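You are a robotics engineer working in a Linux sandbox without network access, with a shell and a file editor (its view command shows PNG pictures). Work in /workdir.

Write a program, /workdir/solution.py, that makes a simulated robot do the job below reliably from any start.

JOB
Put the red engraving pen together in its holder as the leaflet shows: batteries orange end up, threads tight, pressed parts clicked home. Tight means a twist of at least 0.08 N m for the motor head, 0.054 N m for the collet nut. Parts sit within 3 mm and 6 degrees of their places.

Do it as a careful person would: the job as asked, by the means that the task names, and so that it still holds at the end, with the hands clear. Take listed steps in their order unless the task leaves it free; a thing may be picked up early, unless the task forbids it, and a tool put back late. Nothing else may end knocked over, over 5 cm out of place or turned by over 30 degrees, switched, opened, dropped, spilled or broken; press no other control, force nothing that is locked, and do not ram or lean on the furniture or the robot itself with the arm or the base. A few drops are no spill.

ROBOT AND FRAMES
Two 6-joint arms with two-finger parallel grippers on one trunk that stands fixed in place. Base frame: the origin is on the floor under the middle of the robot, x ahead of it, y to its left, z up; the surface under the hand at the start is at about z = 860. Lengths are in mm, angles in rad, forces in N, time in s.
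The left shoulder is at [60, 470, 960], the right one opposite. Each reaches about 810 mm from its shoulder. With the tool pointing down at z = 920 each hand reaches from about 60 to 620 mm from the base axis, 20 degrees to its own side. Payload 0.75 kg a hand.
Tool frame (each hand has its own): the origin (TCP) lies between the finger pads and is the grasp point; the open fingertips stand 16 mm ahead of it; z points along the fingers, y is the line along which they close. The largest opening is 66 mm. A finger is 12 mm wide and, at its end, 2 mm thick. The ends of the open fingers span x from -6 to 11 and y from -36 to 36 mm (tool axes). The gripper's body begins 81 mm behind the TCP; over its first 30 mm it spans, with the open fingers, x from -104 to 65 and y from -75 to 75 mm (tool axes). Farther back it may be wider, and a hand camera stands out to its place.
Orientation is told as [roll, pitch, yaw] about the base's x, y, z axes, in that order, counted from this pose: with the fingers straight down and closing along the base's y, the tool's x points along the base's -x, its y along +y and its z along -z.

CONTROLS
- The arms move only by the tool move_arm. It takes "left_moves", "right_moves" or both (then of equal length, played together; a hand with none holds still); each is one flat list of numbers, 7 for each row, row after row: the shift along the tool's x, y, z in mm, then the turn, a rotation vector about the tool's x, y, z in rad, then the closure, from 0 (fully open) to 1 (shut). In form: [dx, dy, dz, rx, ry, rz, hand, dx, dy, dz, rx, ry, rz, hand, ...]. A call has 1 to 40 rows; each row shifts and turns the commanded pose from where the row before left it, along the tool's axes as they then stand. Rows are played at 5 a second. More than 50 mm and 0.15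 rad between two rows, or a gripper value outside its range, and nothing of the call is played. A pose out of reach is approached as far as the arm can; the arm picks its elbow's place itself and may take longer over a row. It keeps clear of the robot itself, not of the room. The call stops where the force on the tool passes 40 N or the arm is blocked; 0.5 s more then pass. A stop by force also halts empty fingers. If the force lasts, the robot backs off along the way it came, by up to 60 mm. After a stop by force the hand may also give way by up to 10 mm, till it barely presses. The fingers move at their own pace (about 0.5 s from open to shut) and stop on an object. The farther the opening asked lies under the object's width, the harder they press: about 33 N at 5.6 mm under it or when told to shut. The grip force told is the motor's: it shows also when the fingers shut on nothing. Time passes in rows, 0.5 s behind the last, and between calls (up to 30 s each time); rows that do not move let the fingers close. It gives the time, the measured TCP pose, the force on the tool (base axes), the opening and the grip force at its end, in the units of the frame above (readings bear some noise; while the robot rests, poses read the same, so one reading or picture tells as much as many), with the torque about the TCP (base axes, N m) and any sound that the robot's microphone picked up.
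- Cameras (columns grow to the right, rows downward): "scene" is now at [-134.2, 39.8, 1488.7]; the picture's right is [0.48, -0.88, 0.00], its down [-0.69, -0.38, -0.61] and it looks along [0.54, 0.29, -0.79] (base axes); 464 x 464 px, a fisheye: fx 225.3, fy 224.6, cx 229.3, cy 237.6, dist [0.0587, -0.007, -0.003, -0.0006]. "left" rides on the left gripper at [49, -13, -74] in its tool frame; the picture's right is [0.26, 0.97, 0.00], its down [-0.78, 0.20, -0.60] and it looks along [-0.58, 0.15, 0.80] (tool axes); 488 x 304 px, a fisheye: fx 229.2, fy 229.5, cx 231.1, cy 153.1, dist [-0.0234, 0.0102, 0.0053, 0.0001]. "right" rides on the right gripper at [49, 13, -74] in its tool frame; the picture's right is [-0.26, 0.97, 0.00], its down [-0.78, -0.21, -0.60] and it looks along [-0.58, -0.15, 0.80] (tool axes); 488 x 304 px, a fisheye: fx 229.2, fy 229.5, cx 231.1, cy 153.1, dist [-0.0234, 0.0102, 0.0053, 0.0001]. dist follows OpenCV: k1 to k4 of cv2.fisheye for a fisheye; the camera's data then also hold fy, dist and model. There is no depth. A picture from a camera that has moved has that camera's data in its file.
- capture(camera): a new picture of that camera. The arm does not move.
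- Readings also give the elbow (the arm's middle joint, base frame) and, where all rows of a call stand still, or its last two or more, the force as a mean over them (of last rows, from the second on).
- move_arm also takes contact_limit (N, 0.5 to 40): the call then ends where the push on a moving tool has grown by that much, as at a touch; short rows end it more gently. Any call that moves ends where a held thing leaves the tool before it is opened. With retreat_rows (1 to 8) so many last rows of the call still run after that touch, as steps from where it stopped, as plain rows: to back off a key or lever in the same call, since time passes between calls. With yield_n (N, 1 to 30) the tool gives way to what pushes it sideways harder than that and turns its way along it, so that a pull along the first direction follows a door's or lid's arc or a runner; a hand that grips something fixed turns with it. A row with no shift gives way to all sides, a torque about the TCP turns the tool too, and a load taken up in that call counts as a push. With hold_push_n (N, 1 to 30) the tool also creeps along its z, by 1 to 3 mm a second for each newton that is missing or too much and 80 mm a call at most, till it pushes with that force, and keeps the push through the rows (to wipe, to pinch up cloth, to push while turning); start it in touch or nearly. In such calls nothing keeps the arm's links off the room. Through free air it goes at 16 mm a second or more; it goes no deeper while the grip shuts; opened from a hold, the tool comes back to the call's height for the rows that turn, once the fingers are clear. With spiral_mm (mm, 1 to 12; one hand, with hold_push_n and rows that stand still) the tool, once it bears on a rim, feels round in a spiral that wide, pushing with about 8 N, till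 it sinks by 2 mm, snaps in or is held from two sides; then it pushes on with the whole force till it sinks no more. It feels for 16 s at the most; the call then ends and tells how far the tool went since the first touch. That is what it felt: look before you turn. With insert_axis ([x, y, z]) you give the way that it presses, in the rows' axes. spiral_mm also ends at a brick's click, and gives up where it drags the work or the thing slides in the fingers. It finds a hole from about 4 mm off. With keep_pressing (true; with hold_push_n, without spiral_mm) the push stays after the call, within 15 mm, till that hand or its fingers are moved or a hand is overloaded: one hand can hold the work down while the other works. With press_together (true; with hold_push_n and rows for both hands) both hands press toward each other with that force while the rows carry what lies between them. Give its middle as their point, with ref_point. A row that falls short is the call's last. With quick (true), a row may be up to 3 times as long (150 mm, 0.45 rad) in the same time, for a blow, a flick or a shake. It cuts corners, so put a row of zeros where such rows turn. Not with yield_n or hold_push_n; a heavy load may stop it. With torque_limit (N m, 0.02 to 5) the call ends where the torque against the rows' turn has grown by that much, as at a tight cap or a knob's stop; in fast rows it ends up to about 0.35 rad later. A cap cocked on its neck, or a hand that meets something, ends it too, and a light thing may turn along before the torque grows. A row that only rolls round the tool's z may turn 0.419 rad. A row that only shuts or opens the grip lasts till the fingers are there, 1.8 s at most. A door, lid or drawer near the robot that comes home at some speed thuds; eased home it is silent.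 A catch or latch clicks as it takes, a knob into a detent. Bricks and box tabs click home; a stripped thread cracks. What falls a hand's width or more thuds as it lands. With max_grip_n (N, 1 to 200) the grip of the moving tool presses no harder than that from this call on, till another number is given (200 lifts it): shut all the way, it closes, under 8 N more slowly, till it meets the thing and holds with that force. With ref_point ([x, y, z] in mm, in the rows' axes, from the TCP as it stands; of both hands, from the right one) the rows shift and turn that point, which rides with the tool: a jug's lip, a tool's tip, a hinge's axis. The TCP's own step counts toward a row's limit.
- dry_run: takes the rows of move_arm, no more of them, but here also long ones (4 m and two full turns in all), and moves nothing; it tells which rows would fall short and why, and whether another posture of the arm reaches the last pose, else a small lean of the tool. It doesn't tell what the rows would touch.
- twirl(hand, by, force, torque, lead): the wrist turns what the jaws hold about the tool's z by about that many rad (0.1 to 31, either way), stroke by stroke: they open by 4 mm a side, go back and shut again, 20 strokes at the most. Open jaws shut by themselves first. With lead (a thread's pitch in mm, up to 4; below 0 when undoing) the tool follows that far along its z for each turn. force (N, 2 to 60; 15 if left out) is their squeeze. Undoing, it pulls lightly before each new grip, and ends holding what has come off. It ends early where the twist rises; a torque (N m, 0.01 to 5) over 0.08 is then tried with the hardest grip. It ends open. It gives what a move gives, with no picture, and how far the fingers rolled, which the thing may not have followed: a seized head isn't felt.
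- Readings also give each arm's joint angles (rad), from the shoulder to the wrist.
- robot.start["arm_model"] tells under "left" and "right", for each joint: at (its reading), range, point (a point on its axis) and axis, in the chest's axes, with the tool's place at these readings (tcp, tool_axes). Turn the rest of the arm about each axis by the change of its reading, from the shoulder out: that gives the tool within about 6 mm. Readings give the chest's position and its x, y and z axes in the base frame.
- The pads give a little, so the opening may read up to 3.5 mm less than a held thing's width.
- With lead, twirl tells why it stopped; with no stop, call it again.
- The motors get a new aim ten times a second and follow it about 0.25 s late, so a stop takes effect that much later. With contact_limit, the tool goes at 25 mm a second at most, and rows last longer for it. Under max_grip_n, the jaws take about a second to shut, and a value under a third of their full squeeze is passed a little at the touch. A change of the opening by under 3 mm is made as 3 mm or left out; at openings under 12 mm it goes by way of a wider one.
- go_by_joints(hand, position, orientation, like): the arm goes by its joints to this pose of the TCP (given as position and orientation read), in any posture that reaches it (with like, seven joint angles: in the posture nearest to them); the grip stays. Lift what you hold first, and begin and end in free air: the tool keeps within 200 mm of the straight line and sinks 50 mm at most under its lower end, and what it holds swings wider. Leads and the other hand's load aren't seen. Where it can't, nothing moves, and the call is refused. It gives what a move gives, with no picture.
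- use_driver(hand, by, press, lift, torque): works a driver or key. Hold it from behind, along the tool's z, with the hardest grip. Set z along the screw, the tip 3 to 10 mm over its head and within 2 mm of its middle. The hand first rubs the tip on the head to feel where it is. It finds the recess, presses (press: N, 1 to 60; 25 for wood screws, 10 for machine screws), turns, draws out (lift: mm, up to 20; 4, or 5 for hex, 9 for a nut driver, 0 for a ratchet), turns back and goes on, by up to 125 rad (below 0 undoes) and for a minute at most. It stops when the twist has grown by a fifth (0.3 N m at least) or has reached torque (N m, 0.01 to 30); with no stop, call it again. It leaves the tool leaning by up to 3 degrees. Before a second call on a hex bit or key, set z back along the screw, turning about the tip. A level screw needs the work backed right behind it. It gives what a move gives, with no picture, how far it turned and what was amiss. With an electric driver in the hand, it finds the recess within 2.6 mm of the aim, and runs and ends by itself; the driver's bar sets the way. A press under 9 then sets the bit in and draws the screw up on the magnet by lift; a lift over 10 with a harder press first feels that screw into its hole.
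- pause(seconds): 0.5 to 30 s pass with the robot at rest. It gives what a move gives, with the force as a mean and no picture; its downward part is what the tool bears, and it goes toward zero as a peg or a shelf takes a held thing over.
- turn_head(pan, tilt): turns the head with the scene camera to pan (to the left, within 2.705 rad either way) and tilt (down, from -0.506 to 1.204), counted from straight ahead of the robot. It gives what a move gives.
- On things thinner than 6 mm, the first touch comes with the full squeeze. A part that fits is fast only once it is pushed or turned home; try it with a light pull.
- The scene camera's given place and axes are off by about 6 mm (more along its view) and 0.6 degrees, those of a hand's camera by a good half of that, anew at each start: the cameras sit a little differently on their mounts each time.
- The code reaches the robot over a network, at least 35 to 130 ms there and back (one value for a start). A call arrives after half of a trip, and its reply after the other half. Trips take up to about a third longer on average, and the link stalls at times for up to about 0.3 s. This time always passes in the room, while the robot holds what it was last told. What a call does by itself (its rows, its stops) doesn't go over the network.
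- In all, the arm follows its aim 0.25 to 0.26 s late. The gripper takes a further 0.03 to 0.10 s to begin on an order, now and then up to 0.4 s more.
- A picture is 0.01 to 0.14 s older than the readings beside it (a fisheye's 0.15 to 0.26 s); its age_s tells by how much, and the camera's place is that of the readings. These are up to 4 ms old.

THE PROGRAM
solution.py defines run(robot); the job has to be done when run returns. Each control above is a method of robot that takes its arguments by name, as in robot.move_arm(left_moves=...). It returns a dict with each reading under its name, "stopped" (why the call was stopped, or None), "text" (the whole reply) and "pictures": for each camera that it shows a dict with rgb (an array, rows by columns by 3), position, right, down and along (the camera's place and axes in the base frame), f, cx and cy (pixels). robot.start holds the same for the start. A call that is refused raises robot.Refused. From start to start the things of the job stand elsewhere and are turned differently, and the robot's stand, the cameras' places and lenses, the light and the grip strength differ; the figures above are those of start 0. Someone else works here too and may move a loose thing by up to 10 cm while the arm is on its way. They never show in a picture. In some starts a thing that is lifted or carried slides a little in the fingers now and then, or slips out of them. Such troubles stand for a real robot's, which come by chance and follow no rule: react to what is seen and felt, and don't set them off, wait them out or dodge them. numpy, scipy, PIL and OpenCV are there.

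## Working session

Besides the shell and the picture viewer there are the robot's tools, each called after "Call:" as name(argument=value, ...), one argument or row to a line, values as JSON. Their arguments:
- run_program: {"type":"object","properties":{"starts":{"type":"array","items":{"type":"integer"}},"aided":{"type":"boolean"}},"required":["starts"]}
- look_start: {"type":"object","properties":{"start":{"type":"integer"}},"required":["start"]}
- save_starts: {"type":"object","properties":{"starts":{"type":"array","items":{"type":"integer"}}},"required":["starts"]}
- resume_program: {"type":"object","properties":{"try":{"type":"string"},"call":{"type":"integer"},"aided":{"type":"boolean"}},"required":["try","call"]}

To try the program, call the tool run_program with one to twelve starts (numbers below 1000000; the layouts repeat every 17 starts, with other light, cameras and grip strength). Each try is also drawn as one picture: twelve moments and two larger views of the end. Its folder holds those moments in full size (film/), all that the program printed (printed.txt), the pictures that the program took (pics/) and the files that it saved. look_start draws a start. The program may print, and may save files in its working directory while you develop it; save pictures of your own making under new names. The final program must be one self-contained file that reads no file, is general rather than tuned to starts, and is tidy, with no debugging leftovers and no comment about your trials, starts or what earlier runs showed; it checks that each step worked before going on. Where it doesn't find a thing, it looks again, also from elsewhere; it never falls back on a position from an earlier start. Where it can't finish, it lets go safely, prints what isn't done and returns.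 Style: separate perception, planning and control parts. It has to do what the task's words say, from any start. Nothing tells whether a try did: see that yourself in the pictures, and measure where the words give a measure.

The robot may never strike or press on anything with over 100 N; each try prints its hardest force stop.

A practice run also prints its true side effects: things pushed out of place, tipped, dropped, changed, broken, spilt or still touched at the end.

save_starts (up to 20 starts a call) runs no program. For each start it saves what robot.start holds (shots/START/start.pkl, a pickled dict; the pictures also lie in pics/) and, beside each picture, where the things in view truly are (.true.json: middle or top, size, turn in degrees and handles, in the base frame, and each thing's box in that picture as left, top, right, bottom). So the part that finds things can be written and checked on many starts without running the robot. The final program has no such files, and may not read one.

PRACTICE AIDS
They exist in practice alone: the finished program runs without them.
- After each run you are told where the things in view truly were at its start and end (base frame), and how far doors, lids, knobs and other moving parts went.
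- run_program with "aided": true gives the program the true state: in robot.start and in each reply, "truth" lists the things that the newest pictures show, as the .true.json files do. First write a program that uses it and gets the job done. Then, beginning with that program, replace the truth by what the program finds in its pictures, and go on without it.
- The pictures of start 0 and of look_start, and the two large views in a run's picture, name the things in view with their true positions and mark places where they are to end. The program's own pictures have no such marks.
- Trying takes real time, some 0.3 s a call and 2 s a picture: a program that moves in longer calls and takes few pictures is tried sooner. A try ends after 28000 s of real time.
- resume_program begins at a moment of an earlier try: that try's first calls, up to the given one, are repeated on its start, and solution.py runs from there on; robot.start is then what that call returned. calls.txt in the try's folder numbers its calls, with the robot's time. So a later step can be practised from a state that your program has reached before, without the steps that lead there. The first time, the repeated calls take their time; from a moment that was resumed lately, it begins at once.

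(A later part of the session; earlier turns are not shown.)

Call:
run_program(
  starts=[150,153,154,155,156,157,158,159,160,161,162,163],
  aided=true,
)

```text
start 150: the program ran to its end; ended at 1398 s after 914 calls; force stops 0; side effects: none; picture: runs/074_start150/film.png
truly, at the start (base frame, mm): battery barrel middle [433.0, 134.0, 917.0], turned -90.0 degrees; battery middle [433.0, 189.0, 891.0], turned -90.0 degrees; battery middle [378.0, 189.0, 891.0], turned -90.0 degrees; rubber grip sleeve middle [316.0, -91.0, 883.0], turned 90.0 degrees; motor head middle [430.0, -52.0, 902.0], turned -90.0 degrees; nose ring middle [325.0, 95.0, 873.0], turned -90.0 degrees; collet nut middle [321.0, 152.0, 877.0], turned -90.0 degrees; clear guard cap middle [302.0, -131.0, 879.0], turned -97.0 degrees; pen parts board middle [385.0, 40.0, 872.0], turned -90.0 degrees; assembly holder middle [405.0, 40.0, 890.0], turned -90.0 degrees; polishing cloth middle [385.0, 346.0, 861.0], its own corners [[286.0, 453.0, 861.0], [275.0, 259.0, 861.0], [472.0, 246.0, 862.0], [483.0, 440.0, 862.0]], 100% lying open; engraving pen leaflet middle [387.0, -384.0, 993.0], turned -90.0 degrees; heart stencil middle [580.0, -135.0, 860.0], turned -94.0 degrees; diamond stencil middle [585.0, 0.0, 860.0], turned -88.0 degrees; leaf stencil middle [580.0, 135.0, 860.0], turned -92.0 degrees; top left drawer unit drawer middle [503.0, 135.0, 744.0], slid to 0.0 (shut 0.0, open 475.0)
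truly, at the end (base frame, mm): battery barrel middle [405.0, 40.0, 929.0], turned -95.0 degrees; rubber grip sleeve middle [405.0, 40.0, 997.0], turned 151.0 degrees; motor head middle [405.0, 40.0, 1000.0], turned -58.0 degrees; nose ring middle [405.0, 40.0, 1016.0], turned -75.0 degrees; yellow-banded burr middle [405.0, 40.0, 1041.0], turned -107.0 degrees; collet nut middle [405.0, 40.0, 1029.0], turned -68.0 degrees; clear guard cap middle [405.0, 40.0, 1043.0], turned 111.0 degrees; engraving pen leaflet middle [387.0, -384.0, 993.0], turned -90.0 degrees; polishing cloth middle [385.0, 346.0, 861.0], its own corners [[286.0, 453.0, 861.0], [275.0, 259.0, 861.0], [472.0, 246.0, 862.0], [483.0, 440.0, 862.0]], 100% lying open; pen parts board middle [385.0, 40.0, 872.0], turned -90.0 degrees; assembly holder middle [405.0, 40.0, 890.0], turned -93.0 degrees; silver polish tin lid middle [555.0, 350.0, 879.0], turned -90.0 degrees; star stencil middle [585.0, -270.0, 860.0], turned -87.0 degrees; slate coaster middle [568.0, -440.0, 862.0], turned -92.0 degrees
truly, parts that move: top left drawer unit drawer slides from 0 (shut) to 475 (open) mm: 0 at the start, 0 to 0 on the way, 0 at the end; second left drawer unit drawer slides from 0 (shut) to 475 (open) mm: 0 at the start, 0 to 0 on the way, 0 at the end

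start 153: the program ran to its end; ended at 1300 s after 900 calls; force stops 0; side effects: none; picture: runs/074_start153/film.png
truly, at the start (base frame, mm): battery barrel middle [383.0, 134.0, 917.0], turned -90.0 degrees; battery middle [383.0, 189.0, 891.0], turned -90.0 degrees; battery middle [328.0, 189.0, 891.0], turned -90.0 degrees; rubber grip sleeve middle [441.0, -130.0, 874.0], turned 178.0 degrees; motor head middle [380.0, -52.0, 902.0], turned -90.0 degrees; nose ring middle [275.0, 95.0, 873.0], turned -90.0 degrees; collet nut middle [271.0, 152.0, 877.0], turned -90.0 degrees; clear guard cap middle [248.0, -95.0, 879.0], turned -172.0 degrees; assembly holder middle [355.0, 40.0, 890.0], turned -90.0 degrees; pen parts board middle [335.0, 40.0, 872.0], turned -90.0 degrees; engraving pen leaflet middle [324.0, -372.0, 993.0], turned -91.0 degrees; polishing cloth middle [335.0, 346.0, 861.0], its own corners [[236.0, 453.0, 861.0], [225.0, 259.0, 861.0], [422.0, 246.0, 862.0], [433.0, 440.0, 862.0]], 100% lying open; heart stencil middle [530.0, -135.0, 860.0], turned -94.0 degrees; leaf stencil middle [530.0, 135.0, 860.0], turned -92.0 degrees; diamond stencil middle [535.0, 0.0, 860.0], turned -88.0 degrees; star stencil middle [535.0, -270.0, 860.0], turned -87.0 degrees
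truly, at the end (base frame, mm): battery barrel middle [355.0, 40.0, 929.0], turned -96.0 degrees; rubber grip sleeve middle [355.0, 40.0, 997.0], turned -60.0 degrees; motor head middle [355.0, 40.0, 1000.0], turned -47.0 degrees; nose ring middle [355.0, 40.0, 1016.0], turned -86.0 degrees; collet nut middle [355.0, 40.0, 1029.0], turned -94.0 degrees; clear guard cap middle [355.0, 40.0, 1043.0], turned -125.0 degrees; engraving pen leaflet middle [324.0, -372.0, 993.0], turned -91.0 degrees; polishing cloth middle [335.0, 346.0, 861.0], its own corners [[236.0, 453.0, 861.0], [225.0, 259.0, 861.0], [422.0, 246.0, 862.0], [433.0, 440.0, 862.0]], 100% lying open; silver polish tin lid middle [505.0, 350.0, 879.0], turned -90.0 degrees; pen parts board middle [335.0, 40.0, 872.0], turned -90.0 degrees; assembly holder middle [355.0, 40.0, 890.0], turned -93.0 degrees; star stencil middle [535.0, -270.0, 860.0], turned -87.0 degrees; slate coaster middle [518.0, -440.0, 862.0], turned -92.0 degrees; heart stencil middle [530.0, -135.0, 860.0], turned -94.0 degrees; leaf stencil middle [530.0, 135.0, 860.0], turned -92.0 degrees; top left drawer unit drawer middle [453.0, 135.0, 744.0], slid to 0.0 (shut 0.0, open 475.0)
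truly, parts that move: top left drawer unit drawer slides from 0 (shut) to 475 (open) mm: 0 at the start, 0 to 0 on the way, 0 at the end; second left drawer unit drawer slides from 0 (shut) to 475 (open) mm: 0 at the start, 0 to 0 on the way, 0 at the end

start 154: the program ran to its end; ended at 1358 s after 977 calls; force stops 0; side effects: none; picture: runs/074_start154/film.png
truly, at the start (base frame, mm): battery barrel middle [483.0, 84.0, 917.0], turned -90.0 degrees; battery middle [483.0, 139.0, 891.0], turned -90.0 degrees; battery middle [428.0, 139.0, 891.0], turned -90.0 degrees; rubber grip sleeve middle [438.0, -166.0, 883.0], turned 30.0 degrees; motor head middle [480.0, -102.0, 902.0], turned -90.0 degrees; nose ring middle [375.0, 45.0, 873.0], turned -90.0 degrees; collet nut middle [371.0, 102.0, 877.0], turned -90.0 degrees; clear guard cap middle [322.0, -226.0, 870.0], turned 78.0 degrees; engraving pen leaflet middle [443.0, -425.0, 993.0], turned -90.0 degrees; pen parts board middle [435.0, -10.0, 872.0], turned -90.0 degrees; assembly holder middle [455.0, -10.0, 890.0], turned -90.0 degrees; polishing cloth middle [435.0, 296.0, 861.0], its own corners [[336.0, 403.0, 861.0], [325.0, 209.0, 861.0], [522.0, 196.0, 862.0], [533.0, 390.0, 862.0]], 100% lying open; heart stencil middle [630.0, -185.0, 860.0], turned -94.0 degrees; diamond stencil middle [635.0, -50.0, 860.0], turned -88.0 degrees; leaf stencil middle [630.0, 85.0, 860.0], turned -92.0 degrees; top left drawer unit drawer middle [553.0, 85.0, 744.0], slid to 0.0 (shut 0.0, open 475.0)
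truly, at the end (base frame, mm): battery barrel middle [455.0, -10.0, 929.0], turned 177.0 degrees; rubber grip sleeve middle [456.0, -10.0, 997.0], turned 51.0 degrees; motor head middle [455.0, -10.0, 1000.0], turned -51.0 degrees; nose ring middle [455.0, -10.0, 1016.0], turned -100.0 degrees; yellow-banded burr middle [455.0, -10.0, 1041.0], turned -85.0 degrees; collet nut middle [455.0, -10.0, 1029.0], turned -80.0 degrees; clear guard cap middle [455.0, -10.0, 1043.0], turned -152.0 degrees; engraving pen leaflet middle [443.0, -425.0, 993.0], turned -90.0 degrees; polishing cloth middle [435.0, 296.0, 861.0], its own corners [[336.0, 403.0, 861.0], [325.0, 209.0, 861.0], [522.0, 196.0, 862.0], [533.0, 390.0, 862.0]], 100% lying open; pen parts board middle [435.0, -10.0, 872.0], turned -90.0 degrees; assembly holder middle [455.0, -10.0, 890.0], turned -91.0 degrees; silver polish tin lid middle [605.0, 300.0, 879.0], turned -90.0 degrees; silver polish tin middle [605.0, 300.0, 870.0], turned -90.0 degrees
truly, parts that move: top left drawer unit drawer slides from 0 (shut) to 475 (open) mm: 0 at the start, 0 to 0 on the way, 0 at the end; second left drawer unit drawer slides from 0 (shut) to 475 (open) mm: 0 at the start, 0 to 0 on the way, 0 at the end

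start 155: the program ran to its end; ended at 1254 s after 888 calls; force stops 0; side effects: none; picture: runs/074_start155/film.png
truly, at the start (base frame, mm): battery barrel middle [383.0, 84.0, 917.0], turned -90.0 degrees; battery middle [383.0, 139.0, 891.0], turned -90.0 degrees; battery middle [328.0, 139.0, 891.0], turned -90.0 degrees; rubber grip sleeve middle [358.0, -163.0, 883.0], turned 168.0 degrees; motor head middle [380.0, -102.0, 902.0], turned -90.0 degrees; nose ring middle [275.0, 45.0, 873.0], turned -90.0 degrees; yellow-banded burr middle [295.0, -102.0, 893.0], turned -90.0 degrees; collet nut middle [271.0, 102.0, 877.0], turned -90.0 degrees; clear guard cap middle [214.0, -155.0, 870.0], turned -163.0 degrees; assembly holder middle [355.0, -10.0, 890.0], turned -90.0 degrees; pen parts board middle [335.0, -10.0, 872.0], turned -90.0 degrees; polishing cloth middle [335.0, 296.0, 861.0], its own corners [[236.0, 403.0, 861.0], [225.0, 209.0, 861.0], [422.0, 196.0, 862.0], [433.0, 390.0, 862.0]], 100% lying open; engraving pen leaflet middle [343.0, -415.0, 993.0], turned -89.0 degrees; leaf stencil middle [530.0, 85.0, 860.0], turned -92.0 degrees; heart stencil middle [530.0, -185.0, 860.0], turned -94.0 degrees; diamond stencil middle [535.0, -50.0, 860.0], turned -88.0 degrees
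truly, at the end (base frame, mm): battery barrel middle [355.0, -10.0, 929.0], turned 177.0 degrees; rubber grip sleeve middle [355.0, -11.0, 997.0], turned -72.0 degrees; motor head middle [355.0, -10.0, 1000.0], turned -43.0 degrees; nose ring middle [355.0, -10.0, 1016.0], turned -89.0 degrees; collet nut middle [355.0, -10.0, 1029.0], turned -99.0 degrees; clear guard cap middle [355.0, -10.0, 1043.0], turned 6.0 degrees; engraving pen leaflet middle [343.0, -415.0, 993.0], turned -89.0 degrees; polishing cloth middle [335.0, 296.0, 861.0], its own corners [[236.0, 403.0, 861.0], [225.0, 209.0, 861.0], [422.0, 196.0, 862.0], [433.0, 390.0, 862.0]], 100% lying open; silver polish tin lid middle [505.0, 300.0, 879.0], turned -90.0 degrees; pen parts board middle [335.0, -10.0, 872.0], turned -90.0 degrees; star stencil middle [535.0, -320.0, 860.0], turned -87.0 degrees; assembly holder middle [355.0, -10.0, 890.0], turned -90.0 degrees; heart stencil middle [530.0, -185.0, 860.0], turned -94.0 degrees; slate coaster middle [518.0, -490.0, 862.0], turned -92.0 degrees; leaf stencil middle [530.0, 85.0, 860.0], turned -92.0 degrees
truly, parts that move: top left drawer unit drawer slides from 0 (shut) to 475 (open) mm: 0 at the start, 0 to 0 on the way, 0 at the end; second left drawer unit drawer slides from 0 (shut) to 475 (open) mm: 0 at the start, 0 to 0 on the way, 0 at the end

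start 156: the program ran to its end; ended at 1255 s after 899 calls; force stops 0; side effects: none; picture: runs/074_start156/film.png
truly, at the start (base frame, mm): battery barrel middle [483.0, 134.0, 917.0], turned -90.0 degrees; battery middle [483.0, 189.0, 891.0], turned -90.0 degrees; battery middle [428.0, 189.0, 891.0], turned -90.0 degrees; rubber grip sleeve middle [357.0, -128.0, 883.0], turned 121.0 degrees; motor head middle [480.0, -52.0, 902.0], turned -90.0 degrees; nose ring middle [375.0, 95.0, 873.0], turned -90.0 degrees; collet nut middle [371.0, 152.0, 877.0], turned -90.0 degrees; clear guard cap middle [443.0, -98.0, 879.0], turned 99.0 degrees; pen parts board middle [435.0, 40.0, 872.0], turned -90.0 degrees; assembly holder middle [455.0, 40.0, 890.0], turned -90.0 degrees; polishing cloth middle [435.0, 346.0, 861.0], its own corners [[336.0, 453.0, 861.0], [325.0, 259.0, 861.0], [522.0, 246.0, 862.0], [533.0, 440.0, 862.0]], 100% lying open; engraving pen leaflet middle [449.0, -411.0, 993.0], turned -90.0 degrees; heart stencil middle [630.0, -135.0, 860.0], turned -94.0 degrees; leaf stencil middle [630.0, 135.0, 860.0], turned -92.0 degrees; diamond stencil middle [635.0, 0.0, 860.0], turned -88.0 degrees; top left drawer unit drawer middle [553.0, 135.0, 744.0], slid to 0.0 (shut 0.0, open 475.0)
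truly, at the end (base frame, mm): battery barrel middle [456.0, 40.0, 929.0], turned -94.0 degrees; rubber grip sleeve middle [456.0, 40.0, 997.0], turned 150.0 degrees; motor head middle [456.0, 40.0, 1000.0], turned -88.0 degrees; nose ring middle [456.0, 40.0, 1016.0], turned -116.0 degrees; collet nut middle [456.0, 40.0, 1029.0], turned -115.0 degrees; clear guard cap middle [456.0, 40.0, 1043.0], turned -100.0 degrees; engraving pen leaflet middle [449.0, -411.0, 993.0], turned -90.0 degrees; polishing cloth middle [435.0, 346.0, 861.0], its own corners [[336.0, 453.0, 861.0], [325.0, 259.0, 861.0], [522.0, 246.0, 862.0], [533.0, 440.0, 862.0]], 100% lying open; pen parts board middle [435.0, 39.0, 872.0], turned -90.0 degrees; assembly holder middle [456.0, 40.0, 890.0], turned -92.0 degrees; silver polish tin lid middle [605.0, 350.0, 879.0], turned -90.0 degrees; silver polish tin middle [605.0, 350.0, 870.0], turned -90.0 degrees
truly, parts that move: top left drawer unit drawer slides from 0 (shut) to 475 (open) mm: 0 at the start, 0 to 0 on the way, 0 at the end; second left drawer unit drawer slides from 0 (shut) to 475 (open) mm: 0 at the start, 0 to 0 on the way, 0 at the end

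start 157: the program ran to its end; ended at 1496 s after 985 calls; force stops 0; side effects: none; picture: runs/074_start157/film.png
truly, at the start (base frame, mm): battery barrel middle [383.0, 34.0, 917.0], turned -90.0 degrees; battery middle [383.0, 89.0, 891.0], turned -90.0 degrees; battery middle [328.0, 89.0, 891.0], turned -90.0 degrees; rubber grip sleeve middle [454.0, -198.0, 874.0], turned 161.0 degrees; motor head middle [380.0, -152.0, 902.0], turned -90.0 degrees; nose ring middle [275.0, -5.0, 873.0], turned -90.0 degrees; yellow-banded burr middle [295.0, -152.0, 893.0], turned -90.0 degrees; collet nut middle [271.0, 52.0, 877.0], turned -90.0 degrees; clear guard cap middle [205.0, -236.0, 869.0], turned 58.0 degrees; pen parts board middle [335.0, -60.0, 872.0], turned -90.0 degrees; assembly holder middle [355.0, -60.0, 890.0], turned -90.0 degrees; polishing cloth middle [335.0, 246.0, 861.0], its own corners [[236.0, 353.0, 861.0], [225.0, 159.0, 861.0], [422.0, 146.0, 862.0], [433.0, 340.0, 862.0]], 100% lying open; engraving pen leaflet middle [335.0, -470.0, 993.0], turned -93.0 degrees; leaf stencil middle [530.0, 35.0, 860.0], turned -92.0 degrees; silver polish tin lid middle [505.0, 250.0, 879.0], turned -90.0 degrees; silver polish tin middle [505.0, 250.0, 870.0], turned -90.0 degrees
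truly, at the end (base frame, mm): battery barrel middle [354.0, -59.0, 929.0], turned -95.0 degrees; rubber grip sleeve middle [354.0, -58.0, 997.0], turned -76.0 degrees; motor head middle [354.0, -59.0, 1000.0], turned -55.0 degrees; nose ring middle [354.0, -59.0, 1016.0], turned -95.0 degrees; collet nut middle [354.0, -59.0, 1029.0], turned -110.0 degrees; clear guard cap middle [354.0, -59.0, 1043.0], turned 145.0 degrees; engraving pen leaflet middle [335.0, -470.0, 993.0], turned -93.0 degrees; polishing cloth middle [335.0, 246.0, 861.0], its own corners [[236.0, 353.0, 861.0], [225.0, 159.0, 861.0], [422.0, 146.0, 862.0], [433.0, 340.0, 862.0]], 100% lying open; assembly holder middle [354.0, -58.0, 890.0], turned -93.0 degrees; pen parts board middle [335.0, -60.0, 872.0], turned -90.0 degrees; silver polish tin lid middle [505.0, 250.0, 879.0], turned -90.0 degrees; silver polish tin middle [505.0, 250.0, 870.0], turned -90.0 degrees; heart stencil middle [530.0, -235.0, 860.0], turned -94.0 degrees; star stencil middle [535.0, -370.0, 860.0], turned -87.0 degrees; diamond stencil middle [535.0, -100.0, 860.0], turned -88.0 degrees; slate coaster middle [518.0, -540.0, 862.0], turned -92.0 degrees
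truly, parts that move: top left drawer unit drawer slides from 0 (shut) to 475 (open) mm: 0 at the start, 0 to 0 on the way, 0 at the end

start 158: the program ran to its end; ended at 1251 s after 883 calls; force stops 0; side effects: none; picture: runs/074_start158/film.png
truly, at the start (base frame, mm): battery barrel middle [483.0, -16.0, 917.0], turned -90.0 degrees; battery middle [483.0, 39.0, 891.0], turned -90.0 degrees; battery middle [428.0, 39.0, 891.0], turned -90.0 degrees; rubber grip sleeve middle [459.0, -286.0, 883.0], turned 96.0 degrees; motor head middle [480.0, -202.0, 902.0], turned -90.0 degrees; nose ring middle [375.0, -55.0, 873.0], turned -90.0 degrees; yellow-banded burr middle [395.0, -202.0, 893.0], turned -90.0 degrees; collet nut middle [371.0, 2.0, 877.0], turned -90.0 degrees; clear guard cap middle [372.0, -244.0, 879.0], turned 178.0 degrees; assembly holder middle [455.0, -110.0, 890.0], turned -90.0 degrees; pen parts board middle [435.0, -110.0, 872.0], turned -90.0 degrees; polishing cloth middle [435.0, 196.0, 861.0], its own corners [[336.0, 303.0, 861.0], [325.0, 109.0, 861.0], [522.0, 96.0, 862.0], [533.0, 290.0, 862.0]], 100% lying open; engraving pen leaflet middle [443.0, -559.0, 993.0], turned -91.0 degrees; heart stencil middle [630.0, -285.0, 860.0], turned -94.0 degrees; diamond stencil middle [635.0, -150.0, 860.0], turned -88.0 degrees; silver polish tin lid middle [605.0, 200.0, 879.0], turned -90.0 degrees
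truly, at the end (base frame, mm): battery barrel middle [455.0, -110.0, 929.0], turned 177.0 degrees; rubber grip sleeve middle [455.0, -110.0, 997.0], turned -143.0 degrees; motor head middle [455.0, -110.0, 1000.0], turned -61.0 degrees; nose ring middle [455.0, -110.0, 1016.0], turned -92.0 degrees; yellow-banded burr middle [455.0, -110.0, 1041.0], turned -41.0 degrees; collet nut middle [455.0, -110.0, 1029.0], turned -91.0 degrees; clear guard cap middle [455.0, -110.0, 1043.0], turned -131.0 degrees; polishing cloth middle [435.0, 196.0, 861.0], its own corners [[336.0, 303.0, 861.0], [325.0, 109.0, 861.0], [522.0, 96.0, 862.0], [533.0, 290.0, 862.0]], 100% lying open; engraving pen leaflet middle [443.0, -559.0, 993.0], turned -91.0 degrees; assembly holder middle [455.0, -110.0, 890.0], turned -90.0 degrees; pen parts board middle [435.0, -110.0, 872.0], turned -90.0 degrees; silver polish tin lid middle [605.0, 200.0, 879.0], turned -90.0 degrees
truly, parts that move: top left drawer unit drawer slides from 0 (shut) to 475 (open) mm: 0 at the start, 0 to 0 on the way, 0 at the end; second left drawer unit drawer slides from 0 (shut) to 475 (open) mm: 0 at the start, 0 to 0 on the way, 0 at the end

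start 159: the program ran to its end; ended at 1272 s after 860 calls; force stops 0; side effects: none; picture: runs/074_start159/film.png
truly, at the start (base frame, mm): battery barrel middle [383.0, 34.0, 917.0], turned -90.0 degrees; battery middle [383.0, 89.0, 891.0], turned -90.0 degrees; battery middle [328.0, 89.0, 891.0], turned -90.0 degrees; rubber grip sleeve middle [338.0, -229.0, 883.0], turned 145.0 degrees; motor head middle [380.0, -152.0, 902.0], turned -90.0 degrees; nose ring middle [275.0, -5.0, 873.0], turned -90.0 degrees; yellow-banded burr middle [295.0, -152.0, 893.0], turned -90.0 degrees; collet nut middle [271.0, 52.0, 877.0], turned -90.0 degrees; clear guard cap middle [223.0, -217.0, 870.0], turned 92.0 degrees; pen parts board middle [335.0, -60.0, 872.0], turned -90.0 degrees; assembly holder middle [355.0, -60.0, 890.0], turned -90.0 degrees; polishing cloth middle [335.0, 246.0, 861.0], its own corners [[236.0, 353.0, 861.0], [225.0, 159.0, 861.0], [422.0, 146.0, 862.0], [433.0, 340.0, 862.0]], 100% lying open; leaf stencil middle [530.0, 35.0, 860.0], turned -92.0 degrees; engraving pen leaflet middle [324.0, -506.0, 993.0], turned -91.0 degrees; silver polish tin lid middle [505.0, 250.0, 879.0], turned -90.0 degrees; silver polish tin middle [505.0, 250.0, 870.0], turned -90.0 degrees
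truly, at the end (base frame, mm): battery barrel middle [355.0, -60.0, 929.0], turned -95.0 degrees; rubber grip sleeve middle [355.0, -60.0, 997.0], turned -112.0 degrees; motor head middle [355.0, -60.0, 1000.0], turned -55.0 degrees; nose ring middle [355.0, -60.0, 1016.0], turned -85.0 degrees; yellow-banded burr middle [355.0, -60.0, 1041.0], turned -106.0 degrees; collet nut middle [355.0, -60.0, 1029.0], turned -97.0 degrees; clear guard cap middle [355.0, -60.0, 1043.0], turned -126.0 degrees; engraving pen leaflet middle [324.0, -506.0, 993.0], turned -91.0 degrees; polishing cloth middle [335.0, 246.0, 861.0], its own corners [[236.0, 353.0, 861.0], [225.0, 159.0, 861.0], [422.0, 146.0, 862.0], [433.0, 340.0, 862.0]], 100% lying open; silver polish tin lid middle [505.0, 250.0, 879.0], turned -90.0 degrees; silver polish tin middle [505.0, 250.0, 870.0], turned -90.0 degrees; assembly holder middle [355.0, -60.0, 890.0], turned -92.0 degrees; pen parts board middle [335.0, -60.0, 872.0], turned -90.0 degrees; star stencil middle [535.0, -370.0, 860.0], turned -87.0 degrees; heart stencil middle [530.0, -235.0, 860.0], turned -94.0 degrees; slate coaster middle [518.0, -540.0, 862.0], turned -92.0 degrees
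truly, parts that move: top left drawer unit drawer slides from 0 (shut) to 475 (open) mm: 0 at the start, 0 to 0 on the way, 0 at the end; second left drawer unit drawer slides from 0 (shut) to 475 (open) mm: 0 at the start, 0 to 0 on the way, 0 at the end

start 160: the program ran to its end; ended at 1228 s after 870 calls; force stops 0; side effects: none; picture: runs/074_start160/film.png
truly, at the start (base frame, mm): battery barrel middle [433.0, 134.0, 917.0], turned -90.0 degrees; battery middle [433.0, 189.0, 891.0], turned -90.0 degrees; battery middle [378.0, 189.0, 891.0], turned -90.0 degrees; rubber grip sleeve middle [430.0, -113.0, 883.0], turned -90.0 degrees; motor head middle [430.0, -52.0, 902.0], turned -90.0 degrees; nose ring middle [325.0, 95.0, 873.0], turned -90.0 degrees; collet nut middle [321.0, 152.0, 877.0], turned -90.0 degrees; clear guard cap middle [268.0, -131.0, 870.0], turned 79.0 degrees; pen parts board middle [385.0, 40.0, 872.0], turned -90.0 degrees; assembly holder middle [405.0, 40.0, 890.0], turned -90.0 degrees; polishing cloth middle [385.0, 346.0, 861.0], its own corners [[286.0, 453.0, 861.0], [275.0, 259.0, 861.0], [472.0, 246.0, 862.0], [483.0, 440.0, 862.0]], 100% lying open; engraving pen leaflet middle [397.0, -396.0, 993.0], turned -88.0 degrees; leaf stencil middle [580.0, 135.0, 860.0], turned -92.0 degrees; silver polish tin lid middle [555.0, 350.0, 879.0], turned -90.0 degrees; silver polish tin middle [555.0, 350.0, 870.0], turned -90.0 degrees; heart stencil middle [580.0, -135.0, 860.0], turned -94.0 degrees
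truly, at the end (base frame, mm): battery barrel middle [404.0, 40.0, 929.0], turned -96.0 degrees; rubber grip sleeve middle [404.0, 40.0, 997.0], turned -97.0 degrees; motor head middle [404.0, 40.0, 1000.0], turned -57.0 degrees; nose ring middle [404.0, 40.0, 1016.0], turned -78.0 degrees; collet nut middle [404.0, 40.0, 1029.0], turned -114.0 degrees; clear guard cap middle [404.0, 40.0, 1043.0], turned -122.0 degrees; engraving pen leaflet middle [397.0, -396.0, 993.0], turned -88.0 degrees; polishing cloth middle [385.0, 346.0, 861.0], its own corners [[286.0, 453.0, 861.0], [275.0, 259.0, 861.0], [472.0, 246.0, 862.0], [483.0, 440.0, 862.0]], 100% lying open; pen parts board middle [385.0, 40.0, 872.0], turned -90.0 degrees; assembly holder middle [404.0, 40.0, 890.0], turned -93.0 degrees; silver polish tin lid middle [555.0, 350.0, 879.0], turned -90.0 degrees; star stencil middle [585.0, -270.0, 860.0], turned -87.0 degrees; slate coaster middle [568.0, -440.0, 862.0], turned -92.0 degrees; leaf stencil middle [580.0, 135.0, 860.0], turned -92.0 degrees
truly, parts that move: top left drawer unit drawer slides from 0 (shut) to 475 (open) mm: 0 at the start, 0 to 0 on the way, 0 at the end; second left drawer unit drawer slides from 0 (shut) to 475 (open) mm: 0 at the start, 0 to 0 on the way, 0 at the end

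start 161: the program ran to its end; ended at 1223 s after 856 calls; force stops 0; side effects: none; picture: runs/074_start161/film.png
truly, at the start (base frame, mm): battery barrel middle [483.0, 34.0, 917.0], turned -90.0 degrees; battery middle [483.0, 89.0, 891.0], turned -90.0 degrees; battery middle [428.0, 89.0, 891.0], turned -90.0 degrees; rubber grip sleeve middle [403.0, -260.0, 873.0], turned 178.0 degrees; motor head middle [480.0, -152.0, 902.0], turned -90.0 degrees; nose ring middle [375.0, -5.0, 873.0], turned -90.0 degrees; collet nut middle [371.0, 52.0, 877.0], turned -90.0 degrees; clear guard cap middle [325.0, -193.0, 874.0], turned -140.0 degrees; assembly holder middle [455.0, -60.0, 890.0], turned -90.0 degrees; pen parts board middle [435.0, -60.0, 872.0], turned -90.0 degrees; polishing cloth middle [435.0, 246.0, 861.0], its own corners [[336.0, 353.0, 861.0], [325.0, 159.0, 861.0], [522.0, 146.0, 862.0], [533.0, 340.0, 862.0]], 100% lying open; engraving pen leaflet middle [448.0, -496.0, 993.0], turned -90.0 degrees; heart stencil middle [630.0, -235.0, 860.0], turned -94.0 degrees; diamond stencil middle [635.0, -100.0, 860.0], turned -88.0 degrees; silver polish tin lid middle [605.0, 250.0, 879.0], turned -90.0 degrees; leaf stencil middle [630.0, 35.0, 860.0], turned -92.0 degrees
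truly, at the end (base frame, mm): battery barrel middle [454.0, -60.0, 929.0], turned 171.0 degrees; rubber grip sleeve middle [454.0, -60.0, 997.0], turned 122.0 degrees; motor head middle [454.0, -60.0, 1000.0], turned -69.0 degrees; nose ring middle [454.0, -60.0, 1016.0], turned -99.0 degrees; collet nut middle [454.0, -60.0, 1029.0], turned -126.0 degrees; clear guard cap middle [454.0, -60.0, 1043.0], turned -140.0 degrees; engraving pen leaflet middle [448.0, -496.0, 993.0], turned -90.0 degrees; polishing cloth middle [435.0, 246.0, 861.0], its own corners [[336.0, 353.0, 861.0], [325.0, 159.0, 861.0], [522.0, 146.0, 862.0], [533.0, 340.0, 862.0]], 100% lying open; assembly holder middle [454.0, -60.0, 890.0], turned -96.0 degrees; pen parts board middle [435.0, -60.0, 872.0], turned -90.0 degrees; silver polish tin lid middle [605.0, 250.0, 879.0], turned -90.0 degrees; silver polish tin middle [605.0, 250.0, 870.0], turned -90.0 degrees
truly, parts that move: top left drawer unit drawer slides from 0 (shut) to 475 (open) mm: 0 at the start, 0 to 0 on the way, 0 at the end; second left drawer unit drawer slides from 0 (shut) to 475 (open) mm: 0 at the start, 0 to 0 on the way, 0 at the end

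start 162: the program ran to its end; ended at 1297 s after 882 calls; force stops 0; side effects: none; picture: runs/074_start162/film.png
truly, at the start (base frame, mm): battery barrel middle [433.0, 34.0, 917.0], turned -90.0 degrees; battery middle [433.0, 89.0, 891.0], turned -90.0 degrees; battery middle [378.0, 89.0, 891.0], turned -90.0 degrees; rubber grip sleeve middle [355.0, -260.0, 872.0], turned 2.0 degrees; motor head middle [430.0, -152.0, 902.0], turned -90.0 degrees; nose ring middle [325.0, -5.0, 873.0], turned -90.0 degrees; yellow-banded burr middle [345.0, -152.0, 893.0], turned -90.0 degrees; collet nut middle [321.0, 52.0, 877.0], turned -90.0 degrees; clear guard cap middle [307.0, -208.0, 878.0], turned -94.0 degrees; pen parts board middle [385.0, -60.0, 872.0], turned -90.0 degrees; assembly holder middle [405.0, -60.0, 890.0], turned -90.0 degrees; polishing cloth middle [385.0, 246.0, 861.0], its own corners [[286.0, 353.0, 861.0], [275.0, 159.0, 861.0], [472.0, 146.0, 862.0], [483.0, 340.0, 862.0]], 100% lying open; engraving pen leaflet middle [382.0, -516.0, 993.0], turned -85.0 degrees; heart stencil middle [580.0, -235.0, 860.0], turned -94.0 degrees; star stencil middle [585.0, -370.0, 860.0], turned -87.0 degrees; diamond stencil middle [585.0, -100.0, 860.0], turned -88.0 degrees
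truly, at the end (base frame, mm): battery barrel middle [405.0, -60.0, 929.0], turned 179.0 degrees; rubber grip sleeve middle [405.0, -60.0, 997.0], turned 9.0 degrees; motor head middle [405.0, -60.0, 1000.0], turned -62.0 degrees; nose ring middle [405.0, -60.0, 1016.0], turned -91.0 degrees; yellow-banded burr middle [405.0, -60.0, 1041.0], turned -38.0 degrees; collet nut middle [405.0, -60.0, 1029.0], turned -118.0 degrees; clear guard cap middle [405.0, -60.0, 1043.0], turned -122.0 degrees; polishing cloth middle [385.0, 246.0, 861.0], its own corners [[286.0, 353.0, 861.0], [275.0, 159.0, 861.0], [472.0, 146.0, 862.0], [483.0, 340.0, 862.0]], 100% lying open; engraving pen leaflet middle [382.0, -516.0, 993.0], turned -85.0 degrees; assembly holder middle [405.0, -60.0, 890.0], turned -90.0 degrees; pen parts board middle [385.0, -60.0, 872.0], turned -90.0 degrees; silver polish tin lid middle [555.0, 250.0, 879.0], turned -90.0 degrees; silver polish tin middle [555.0, 250.0, 870.0], turned -90.0 degrees; star stencil middle [585.0, -370.0, 860.0], turned -87.0 degrees; heart stencil middle [580.0, -235.0, 860.0], turned -94.0 degrees
truly, parts that move: top left drawer unit drawer slides from 0 (shut) to 475 (open) mm: 0 at the start, 0 to 0 on the way, 0 at the end; second left drawer unit drawer slides from 0 (shut) to 475 (open) mm: 0 at the start, 0 to 0 on the way, 0 at the end

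start 163: the program ran to its end; ended at 1353 s after 954 calls; force stops 0; side effects: none; picture: runs/074_start163/film.png
truly, at the start (base frame, mm): battery barrel middle [383.0, 134.0, 917.0], turned -90.0 degrees; battery middle [383.0, 189.0, 891.0], turned -90.0 degrees; battery middle [328.0, 189.0, 891.0], turned -90.0 degrees; rubber grip sleeve middle [453.0, -101.0, 872.0], turned 88.0 degrees; motor head middle [380.0, -52.0, 902.0], turned -90.0 degrees; nose ring middle [275.0, 95.0, 873.0], turned -90.0 degrees; collet nut middle [271.0, 152.0, 877.0], turned -90.0 degrees; clear guard cap middle [345.0, -124.0, 879.0], turned -34.0 degrees; assembly holder middle [355.0, 40.0, 890.0], turned -90.0 degrees; pen parts board middle [335.0, 40.0, 872.0], turned -90.0 degrees; engraving pen leaflet middle [332.0, -402.0, 993.0], turned -88.0 degrees; heart stencil middle [530.0, -135.0, 860.0], turned -94.0 degrees; polishing cloth middle [335.0, 346.0, 861.0], its own corners [[236.0, 453.0, 861.0], [225.0, 259.0, 861.0], [422.0, 246.0, 862.0], [433.0, 440.0, 862.0]], 100% lying open; diamond stencil middle [535.0, 0.0, 860.0], turned -88.0 degrees; leaf stencil middle [530.0, 135.0, 860.0], turned -92.0 degrees; star stencil middle [535.0, -270.0, 860.0], turned -87.0 degrees
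truly, at the end (base frame, mm): battery barrel middle [356.0, 41.0, 929.0], turned 172.0 degrees; rubber grip sleeve middle [356.0, 41.0, 997.0], turned -25.0 degrees; motor head middle [356.0, 41.0, 1000.0], turned -71.0 degrees; nose ring middle [356.0, 41.0, 1016.0], turned -90.0 degrees; yellow-banded burr middle [356.0, 41.0, 1041.0], turned -108.0 degrees; collet nut middle [356.0, 41.0, 1029.0], turned -67.0 degrees; clear guard cap middle [356.0, 41.0, 1043.0], turned 90.0 degrees; engraving pen leaflet middle [332.0, -402.0, 993.0], turned -88.0 degrees; polishing cloth middle [335.0, 346.0, 861.0], its own corners [[236.0, 453.0, 861.0], [225.0, 259.0, 861.0], [422.0, 246.0, 862.0], [433.0, 440.0, 862.0]], 100% lying open; silver polish tin lid middle [505.0, 350.0, 879.0], turned -90.0 degrees; pen parts board middle [335.0, 40.0, 872.0], turned -90.0 degrees; assembly holder middle [356.0, 41.0, 890.0], turned -96.0 degrees; star stencil middle [535.0, -270.0, 860.0], turned -87.0 degrees; slate coaster middle [518.0, -440.0, 862.0], turned -92.0 degrees; leaf stencil middle [530.0, 135.0, 860.0], turned -92.0 degrees; heart stencil middle [530.0, -135.0, 860.0], turned -94.0 degrees
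truly, parts that move: top left drawer unit drawer slides from 0 (shut) to 475 (open) mm: 0 at the start, 0 to 0 on the way, 0 at the end; second left drawer unit drawer slides from 0 (shut) to 475 (open) mm: 0 at the start, 0 to 0 on the way, 0 at the end
```

```bash
cd /workdir; for s in 150 153 154 155 156 157 158 159 160 161 162 163; do echo "--- $s clicks $(grep -c 'has clicked' runs/074_start$s/printed.txt) $(grep -h ' centre ' runs/074_start$s/printed.txt | cut -c1-60 | tr '\n' ' ')"; ./pt 74_$s | cut -c1-150 | grep -v "STEP\|snap\|is in place"; done
```

```text
--- 150 clicks 3 574-586 centre -0.34 [-0.  -0.4 -0.2] 
  s0: 101-111 take_stock STOCK missed ['burr'] faint ['burr']
--- 153 clicks 3 612-612 centre -0.39 [-0.7  0.  -0.1] 
--- 154 clicks 3 668-673 centre 0.23 [0.1 0.3 0.6] 
  s0:  TROUBLE 172 watch the barrel has shifted in the fingers
  s3:  TROUBLE 346 watch the motor head has shifted in the fingers
  s4:  TROUBLE 501 approach the sleeve is not where it was
--- 155 clicks 3 591-591 centre 0.27 [ 0.7 -0.4  0.5] 
--- 156 clicks 3 608-608 centre 0.10 [ 0.4 -0.2  1.4] 
  s0:  TROUBLE 135 watch the barrel has shifted in the fingers
  s3:  TROUBLE 307 approach something seems to have been moved
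  s3: 309-320 take_stock STOCK missed ['cap'] faint ['cap']
--- 157 clicks 3 680-680 centre 0.14 [ 0.7 -0.6 -0.3] 
  s2: 228-252 take_stock STOCK missed ['motor head', 'burr'] faint ['motor head', 'burr'] cpu5
  s4:  ![484 move_arm] stopped in row 6 (right hand): the held thing left the tool; the commanded pose is now the measured one
  s4:  TROUBLE 484 rise a move of the right arm went wrong (stopped in row 6 (right hand): the held thing left the tool; the commanded p
--- 158 clicks 3 587-587 centre 0.36 [0.1 0.3 0.1] 
--- 159 clicks 3 572-572 centre -0.28 [-0.2 -0.1 -0.1] 
  s1: 161-174 take_stock STOCK missed ['motor head'] faint ['motor head']
--- 160 clicks 3 570-570 centre -0.10 [ 0.5 -0.5  0.4] 
--- 161 clicks 3 551-551 centre 0.00 [ 0.9 -0.   0.1] 
--- 162 clicks 3 594-594 centre 0.18 [0.2 0.2 0.1] 
--- 163 clicks 3 654-658 centre -0.23 [ 0.  -0.3  0.8] 
  s1: 178-190 take_stock STOCK missed ['cap'] faint ['cap']
  s3:  TROUBLE 361 approach something seems to have been moved
  s3: 363-382 take_stock STOCK missed ['burr'] faint ['cap', 'burr']
  s4:  TROUBLE 537 watch the sleeve has shifted in the fingers
```

```bash
cd /workdir; for s in 155 158 162; do echo "--- $s"; grep " stroke \|STEP [37]" runs/074_start$s/printed.txt | awk '/STEP/{print; next} {a[NR]=$0} / stroke 30/{if(!p)print a[NR-2] "\n" a[NR-1]; print; p=1; next} {p=0}' | sed 's/bias\[[^]]*\]//' | cut -c1-120; done
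```

```text
--- 155
== STEP 3 motor head call 263 t=343 real 891
402-408 stroke 11 F9 T0.22 h86.9 holder[-0.2  0. ] -0.3 miss0.9  N-90 H-33 B177 H-90
408-414 stroke 11 F9 T0.18 h86.8 holder[-0.2  0.1] -0.3 miss0.8  N-90 H-33 B177 H-90
414-420 stroke 30 F25 T0.32 h87.0 holder[-0.2  0.1] -0.4 miss1.3  N-90 H-43 B176 H-90
420-426 stroke 30 F25 T0.41 h87.0 holder[-0.1  0.1] -0.4 miss0.5  N-90 H-43 B176 H-90
426-432 stroke 30 F25 T0.37 h86.9 holder[-0.2  0.2] -0.5 miss0.8  N-90 H-43 B176 H-90
== STEP 7 collet nut call 638 t=881 real 1847
790-796 stroke 12 F13 T0.19 h53.3 holder[ 0.4 -0.4] -5.2 miss1.6  N-99 H-43 B177 H-90
796-802 stroke 12 F12 T0.18 h53.2 holder[ 0.4 -0.5] -5.1 miss2.3  N-99 H-43 B177 H-90
802-808 stroke 30 F25 T0.17 h53.2 holder[ 0.6 -0.6] -5.4 miss0.7  N-100 H-43 B176 H-90
--- 158
== STEP 3 motor head call 277 t=360 real 911
415-421 stroke 11 F9 T0.22 h86.1 holder[0.5 0.1] -0.0 miss0.7  N-90 H-47 B177 H-90
421-427 stroke 11 F10 T0.18 h85.9 holder[0.4 0.1] -0.1 miss0.2  N-90 H-49 B177 H-90
427-433 stroke 30 F31 T0.15 h86.1 holder[0.5 0.2] -0.2 miss1.2  N-90 H-60 B177 H-90
433-439 stroke 30 F31 T0.34 h85.9 holder[0.3 0.1] -0.3 miss1.2  N-90 H-61 B177 H-90
439-445 stroke 30 F31 T0.30 h86.0 holder[ 0.4 -0. ] -0.4 miss0.4  N-90 H-61 B176 H-90
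== STEP 7 collet nut call 650 t=898 real 1861
797-803 stroke 12 F12 T0.12 h53.6 holder[-0.2  0.3] -2.8 miss0.6  N-91 H-61 B177 H-90
803-809 stroke 12 F12 T0.16 h53.6 holder[-0.1  0.6] -3.6 miss0.6  N-91 H-61 B176 H-90
809-815 stroke 30 F31 T0.16 h53.6 holder[-0.1  0.4] -3.7 miss0.5  N-92 H-61 B176 H-90
--- 162
== STEP 3 motor head call 297 t=407 real 988
419-425 stroke 11 F9 T0.17 h86.4 holder[-0.2  0.4] -1.1 miss1.1  N-90 H-52 B177 H-90
425-431 stroke 11 F10 T0.18 h86.5 holder[-0.2  0.4] -1.0 miss0.7  N-90 H-52 B177 H-90
431-437 stroke 30 F33 T0.23 h86.5 holder[-0.3  0.5] -1.2 miss1.4  N-90 H-65 B177 H-90
437-443 stroke 30 F33 T0.21 h86.4 holder[-0.2  0.3] -1.3 miss0.5  N-90 H-65 B176 H-90
443-449 stroke 30 F32 T0.22 h86.4 holder[-0.1  0.5] -1.2 miss0.6  N-90 H-65 B176 H-90
== STEP 7 collet nut call 640 t=912 real 1908
790-796 stroke 12 F11 T0.09 h53.5 holder[0.7 0.1] -2.8 miss0.3  N-120 H-64 B177 H-90
796-802 stroke 12 F11 T0.16 h53.5 holder[0.3 0. ] -3.2 miss0.7  N-120 H-65 B177 H-90
802-808 stroke 30 F34 T0.11 h53.5 holder[0.7 0.2] -2.2 miss0.9  N-118 H-62 B179 H-90
```

```bash
cd /workdir; cat tmp/t40.py | head -30
```

```text
49-
--
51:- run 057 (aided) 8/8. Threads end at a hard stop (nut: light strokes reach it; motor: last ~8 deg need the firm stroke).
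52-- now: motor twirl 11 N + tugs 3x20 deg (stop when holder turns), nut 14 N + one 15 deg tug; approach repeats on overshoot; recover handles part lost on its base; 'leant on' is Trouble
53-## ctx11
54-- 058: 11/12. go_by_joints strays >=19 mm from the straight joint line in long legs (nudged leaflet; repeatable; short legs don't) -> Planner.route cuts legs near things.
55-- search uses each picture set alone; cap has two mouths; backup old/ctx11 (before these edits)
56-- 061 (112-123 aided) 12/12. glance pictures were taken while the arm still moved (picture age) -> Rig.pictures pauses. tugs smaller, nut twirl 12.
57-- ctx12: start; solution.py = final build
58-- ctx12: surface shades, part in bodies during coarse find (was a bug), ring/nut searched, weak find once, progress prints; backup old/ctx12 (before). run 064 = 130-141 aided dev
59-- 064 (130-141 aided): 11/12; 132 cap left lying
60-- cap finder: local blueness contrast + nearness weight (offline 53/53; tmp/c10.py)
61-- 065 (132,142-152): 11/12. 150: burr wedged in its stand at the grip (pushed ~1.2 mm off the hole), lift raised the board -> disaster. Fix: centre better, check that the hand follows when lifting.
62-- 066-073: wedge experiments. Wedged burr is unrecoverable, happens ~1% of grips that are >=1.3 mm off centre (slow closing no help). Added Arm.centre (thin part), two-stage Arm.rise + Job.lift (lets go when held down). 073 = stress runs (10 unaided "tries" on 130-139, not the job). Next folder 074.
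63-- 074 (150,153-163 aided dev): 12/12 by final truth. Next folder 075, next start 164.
import re,sys,glob,numpy as np
for f in sorted(glob.glob('runs/%s_start*/printed.txt'%sys.argv[1])):
    k=None; rows={3:[],7:[]}
    for l in open(f):
        m=re.match(r'== STEP (\d)',l)
        if m: k=int(m[1])
        m=re.search(r' stroke (\d+) F(\d+) T(\S+) h(\S+) holder\[.*?\] (\S+) miss(\S+) bias\[.*?\](.*)',l)
        if m and k in rows:
            ys=re.findall(r'([NHB])(-?\d+)',m[7]); d={}
            for a,b in ys: d.setdefault(a,[]).append(int(b))
            rows[k].append((int(m[1]),int(m[2]),float(m[3]),float(m[4]),float(m[5]),d))
    print('##',f.split('/')[1])
    for k in rows:
        r=rows[k]
        if not r: continue
        try:
            rel=[(x[5]['H'][0]-x[5]['B'][0]) if k==3 else (x[5]['N'][0]-x[5]['H'][0]) for x in r]
            adv=[(a-b+20)%360-20 for a,b in zip(rel,rel[1:])]
            print(' adv  ','    ',' '.join('%4d'%a for a in adv),' end',rel[-1]%360)
            print(' Htrue',' '.join('%4d'%(x[5]['H'][-1]+90) for x in r))
        except KeyError: pass
        print(' Hest ',' '.join('%4.0f'%x[4] for x in r))
        print(' h    ',' '.join('%4.1f'%x[3] for x in r))
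        print(' T    ',' '.join('%4d'%(x[2]*100) for x in r))
```

```bash
cd /workdir; python tmp/t40.py 074 | grep "##\|adv" | awk '/##/{printf "\n%s ", $2; next} {n=NF-2; printf "| last:"; for(i=n-5;i<=n;i++) printf " %s",$i; printf " "}'; echo; ./mk; wc solution.py; awk 'length>120' solution.py | wc -l; grep -n "open(\|pickle\|truth\|import \|time\." solution.py; grep -n "#" solution.py | grep -v "====" | cut -c1-150
```

```text
074_start150 | last: 87 5 0 13 -1 1 | last: 90 89 71 1 5 0 
074_start153 | last: 97 86 5 0 0 9 | last: 94 92 85 13 0 0 
074_start154 | last: 85 4 1 13 0 0 | last: 90 86 6 0 0 1 
074_start155 | last: 2 1 0 9 0 0 | last: 90 89 91 58 0 1 
074_start156 | last: 83 2 0 10 0 -1 | last: 96 98 22 1 -1 0 
074_start157 | last: 97 99 83 0 1 8 | last: 103 97 26 0 0 0 
074_start158 | last: 78 2 2 11 1 -1 | last: 90 90 58 0 0 1 
074_start159 | last: 77 2 0 11 -1 0 | last: 90 90 67 0 0 0 
074_start160 | last: 99 82 1 -1 1 8 | last: 99 101 94 0 0 0 
074_start161 | last: 99 99 82 1 1 7 | last: 101 98 83 12 1 -1 
074_start162 | last: 75 2 0 13 -1 0 | last: 89 91 85 12 -1 1 
074_start163 | last: 98 89 4 -1 13 0 | last: 90 90 90 74 0 5 
  2164  13343 109877 solution.py
0
8:import contextlib
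9:import copy
10:import itertools
11:from typing import NamedTuple
13:import cv2
14:import numpy as np
15:from scipy.spatial import ConvexHull
16:from scipy.spatial.transform import Rotation
19:# Geometry
187:# Models of the things
360:# The board's frame lies on the table under its middle; each part's frame lies in the middle of its foot.
375:# Shades are the log of a colour over the board's: its green, then its red and its blue less the green.
457:    # Edges of one finger that its own camera sees: start, end, number of samples, least contrast.
487:# Perception
1079:# Planning
1091:    top: float          # height at which the part passes over everything
1092:    mouths: list        # heights at which it must be true within the play
1093:    rest: float         # height at which it comes to rest or is let go
1094:    seat: float         # height at which it ends
1096:    grip: float         # where it is held, over its foot
1098:    width: float        # what the fingers read when they hold it
1100:    reach: float = 0.   # how far the fingers reach past its axis
1101:    twirl: float = 0.   # the squeeze that runs it down its thread, too light to turn the holder along
1102:    tugs: tuple = ()    # the sweeps, in degrees, of the firm strokes that tighten it
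1393:# Control
1613:# The job
1990:            # The cap has ample room over the burr; if it sticks there, it is held with its shut end down.
```

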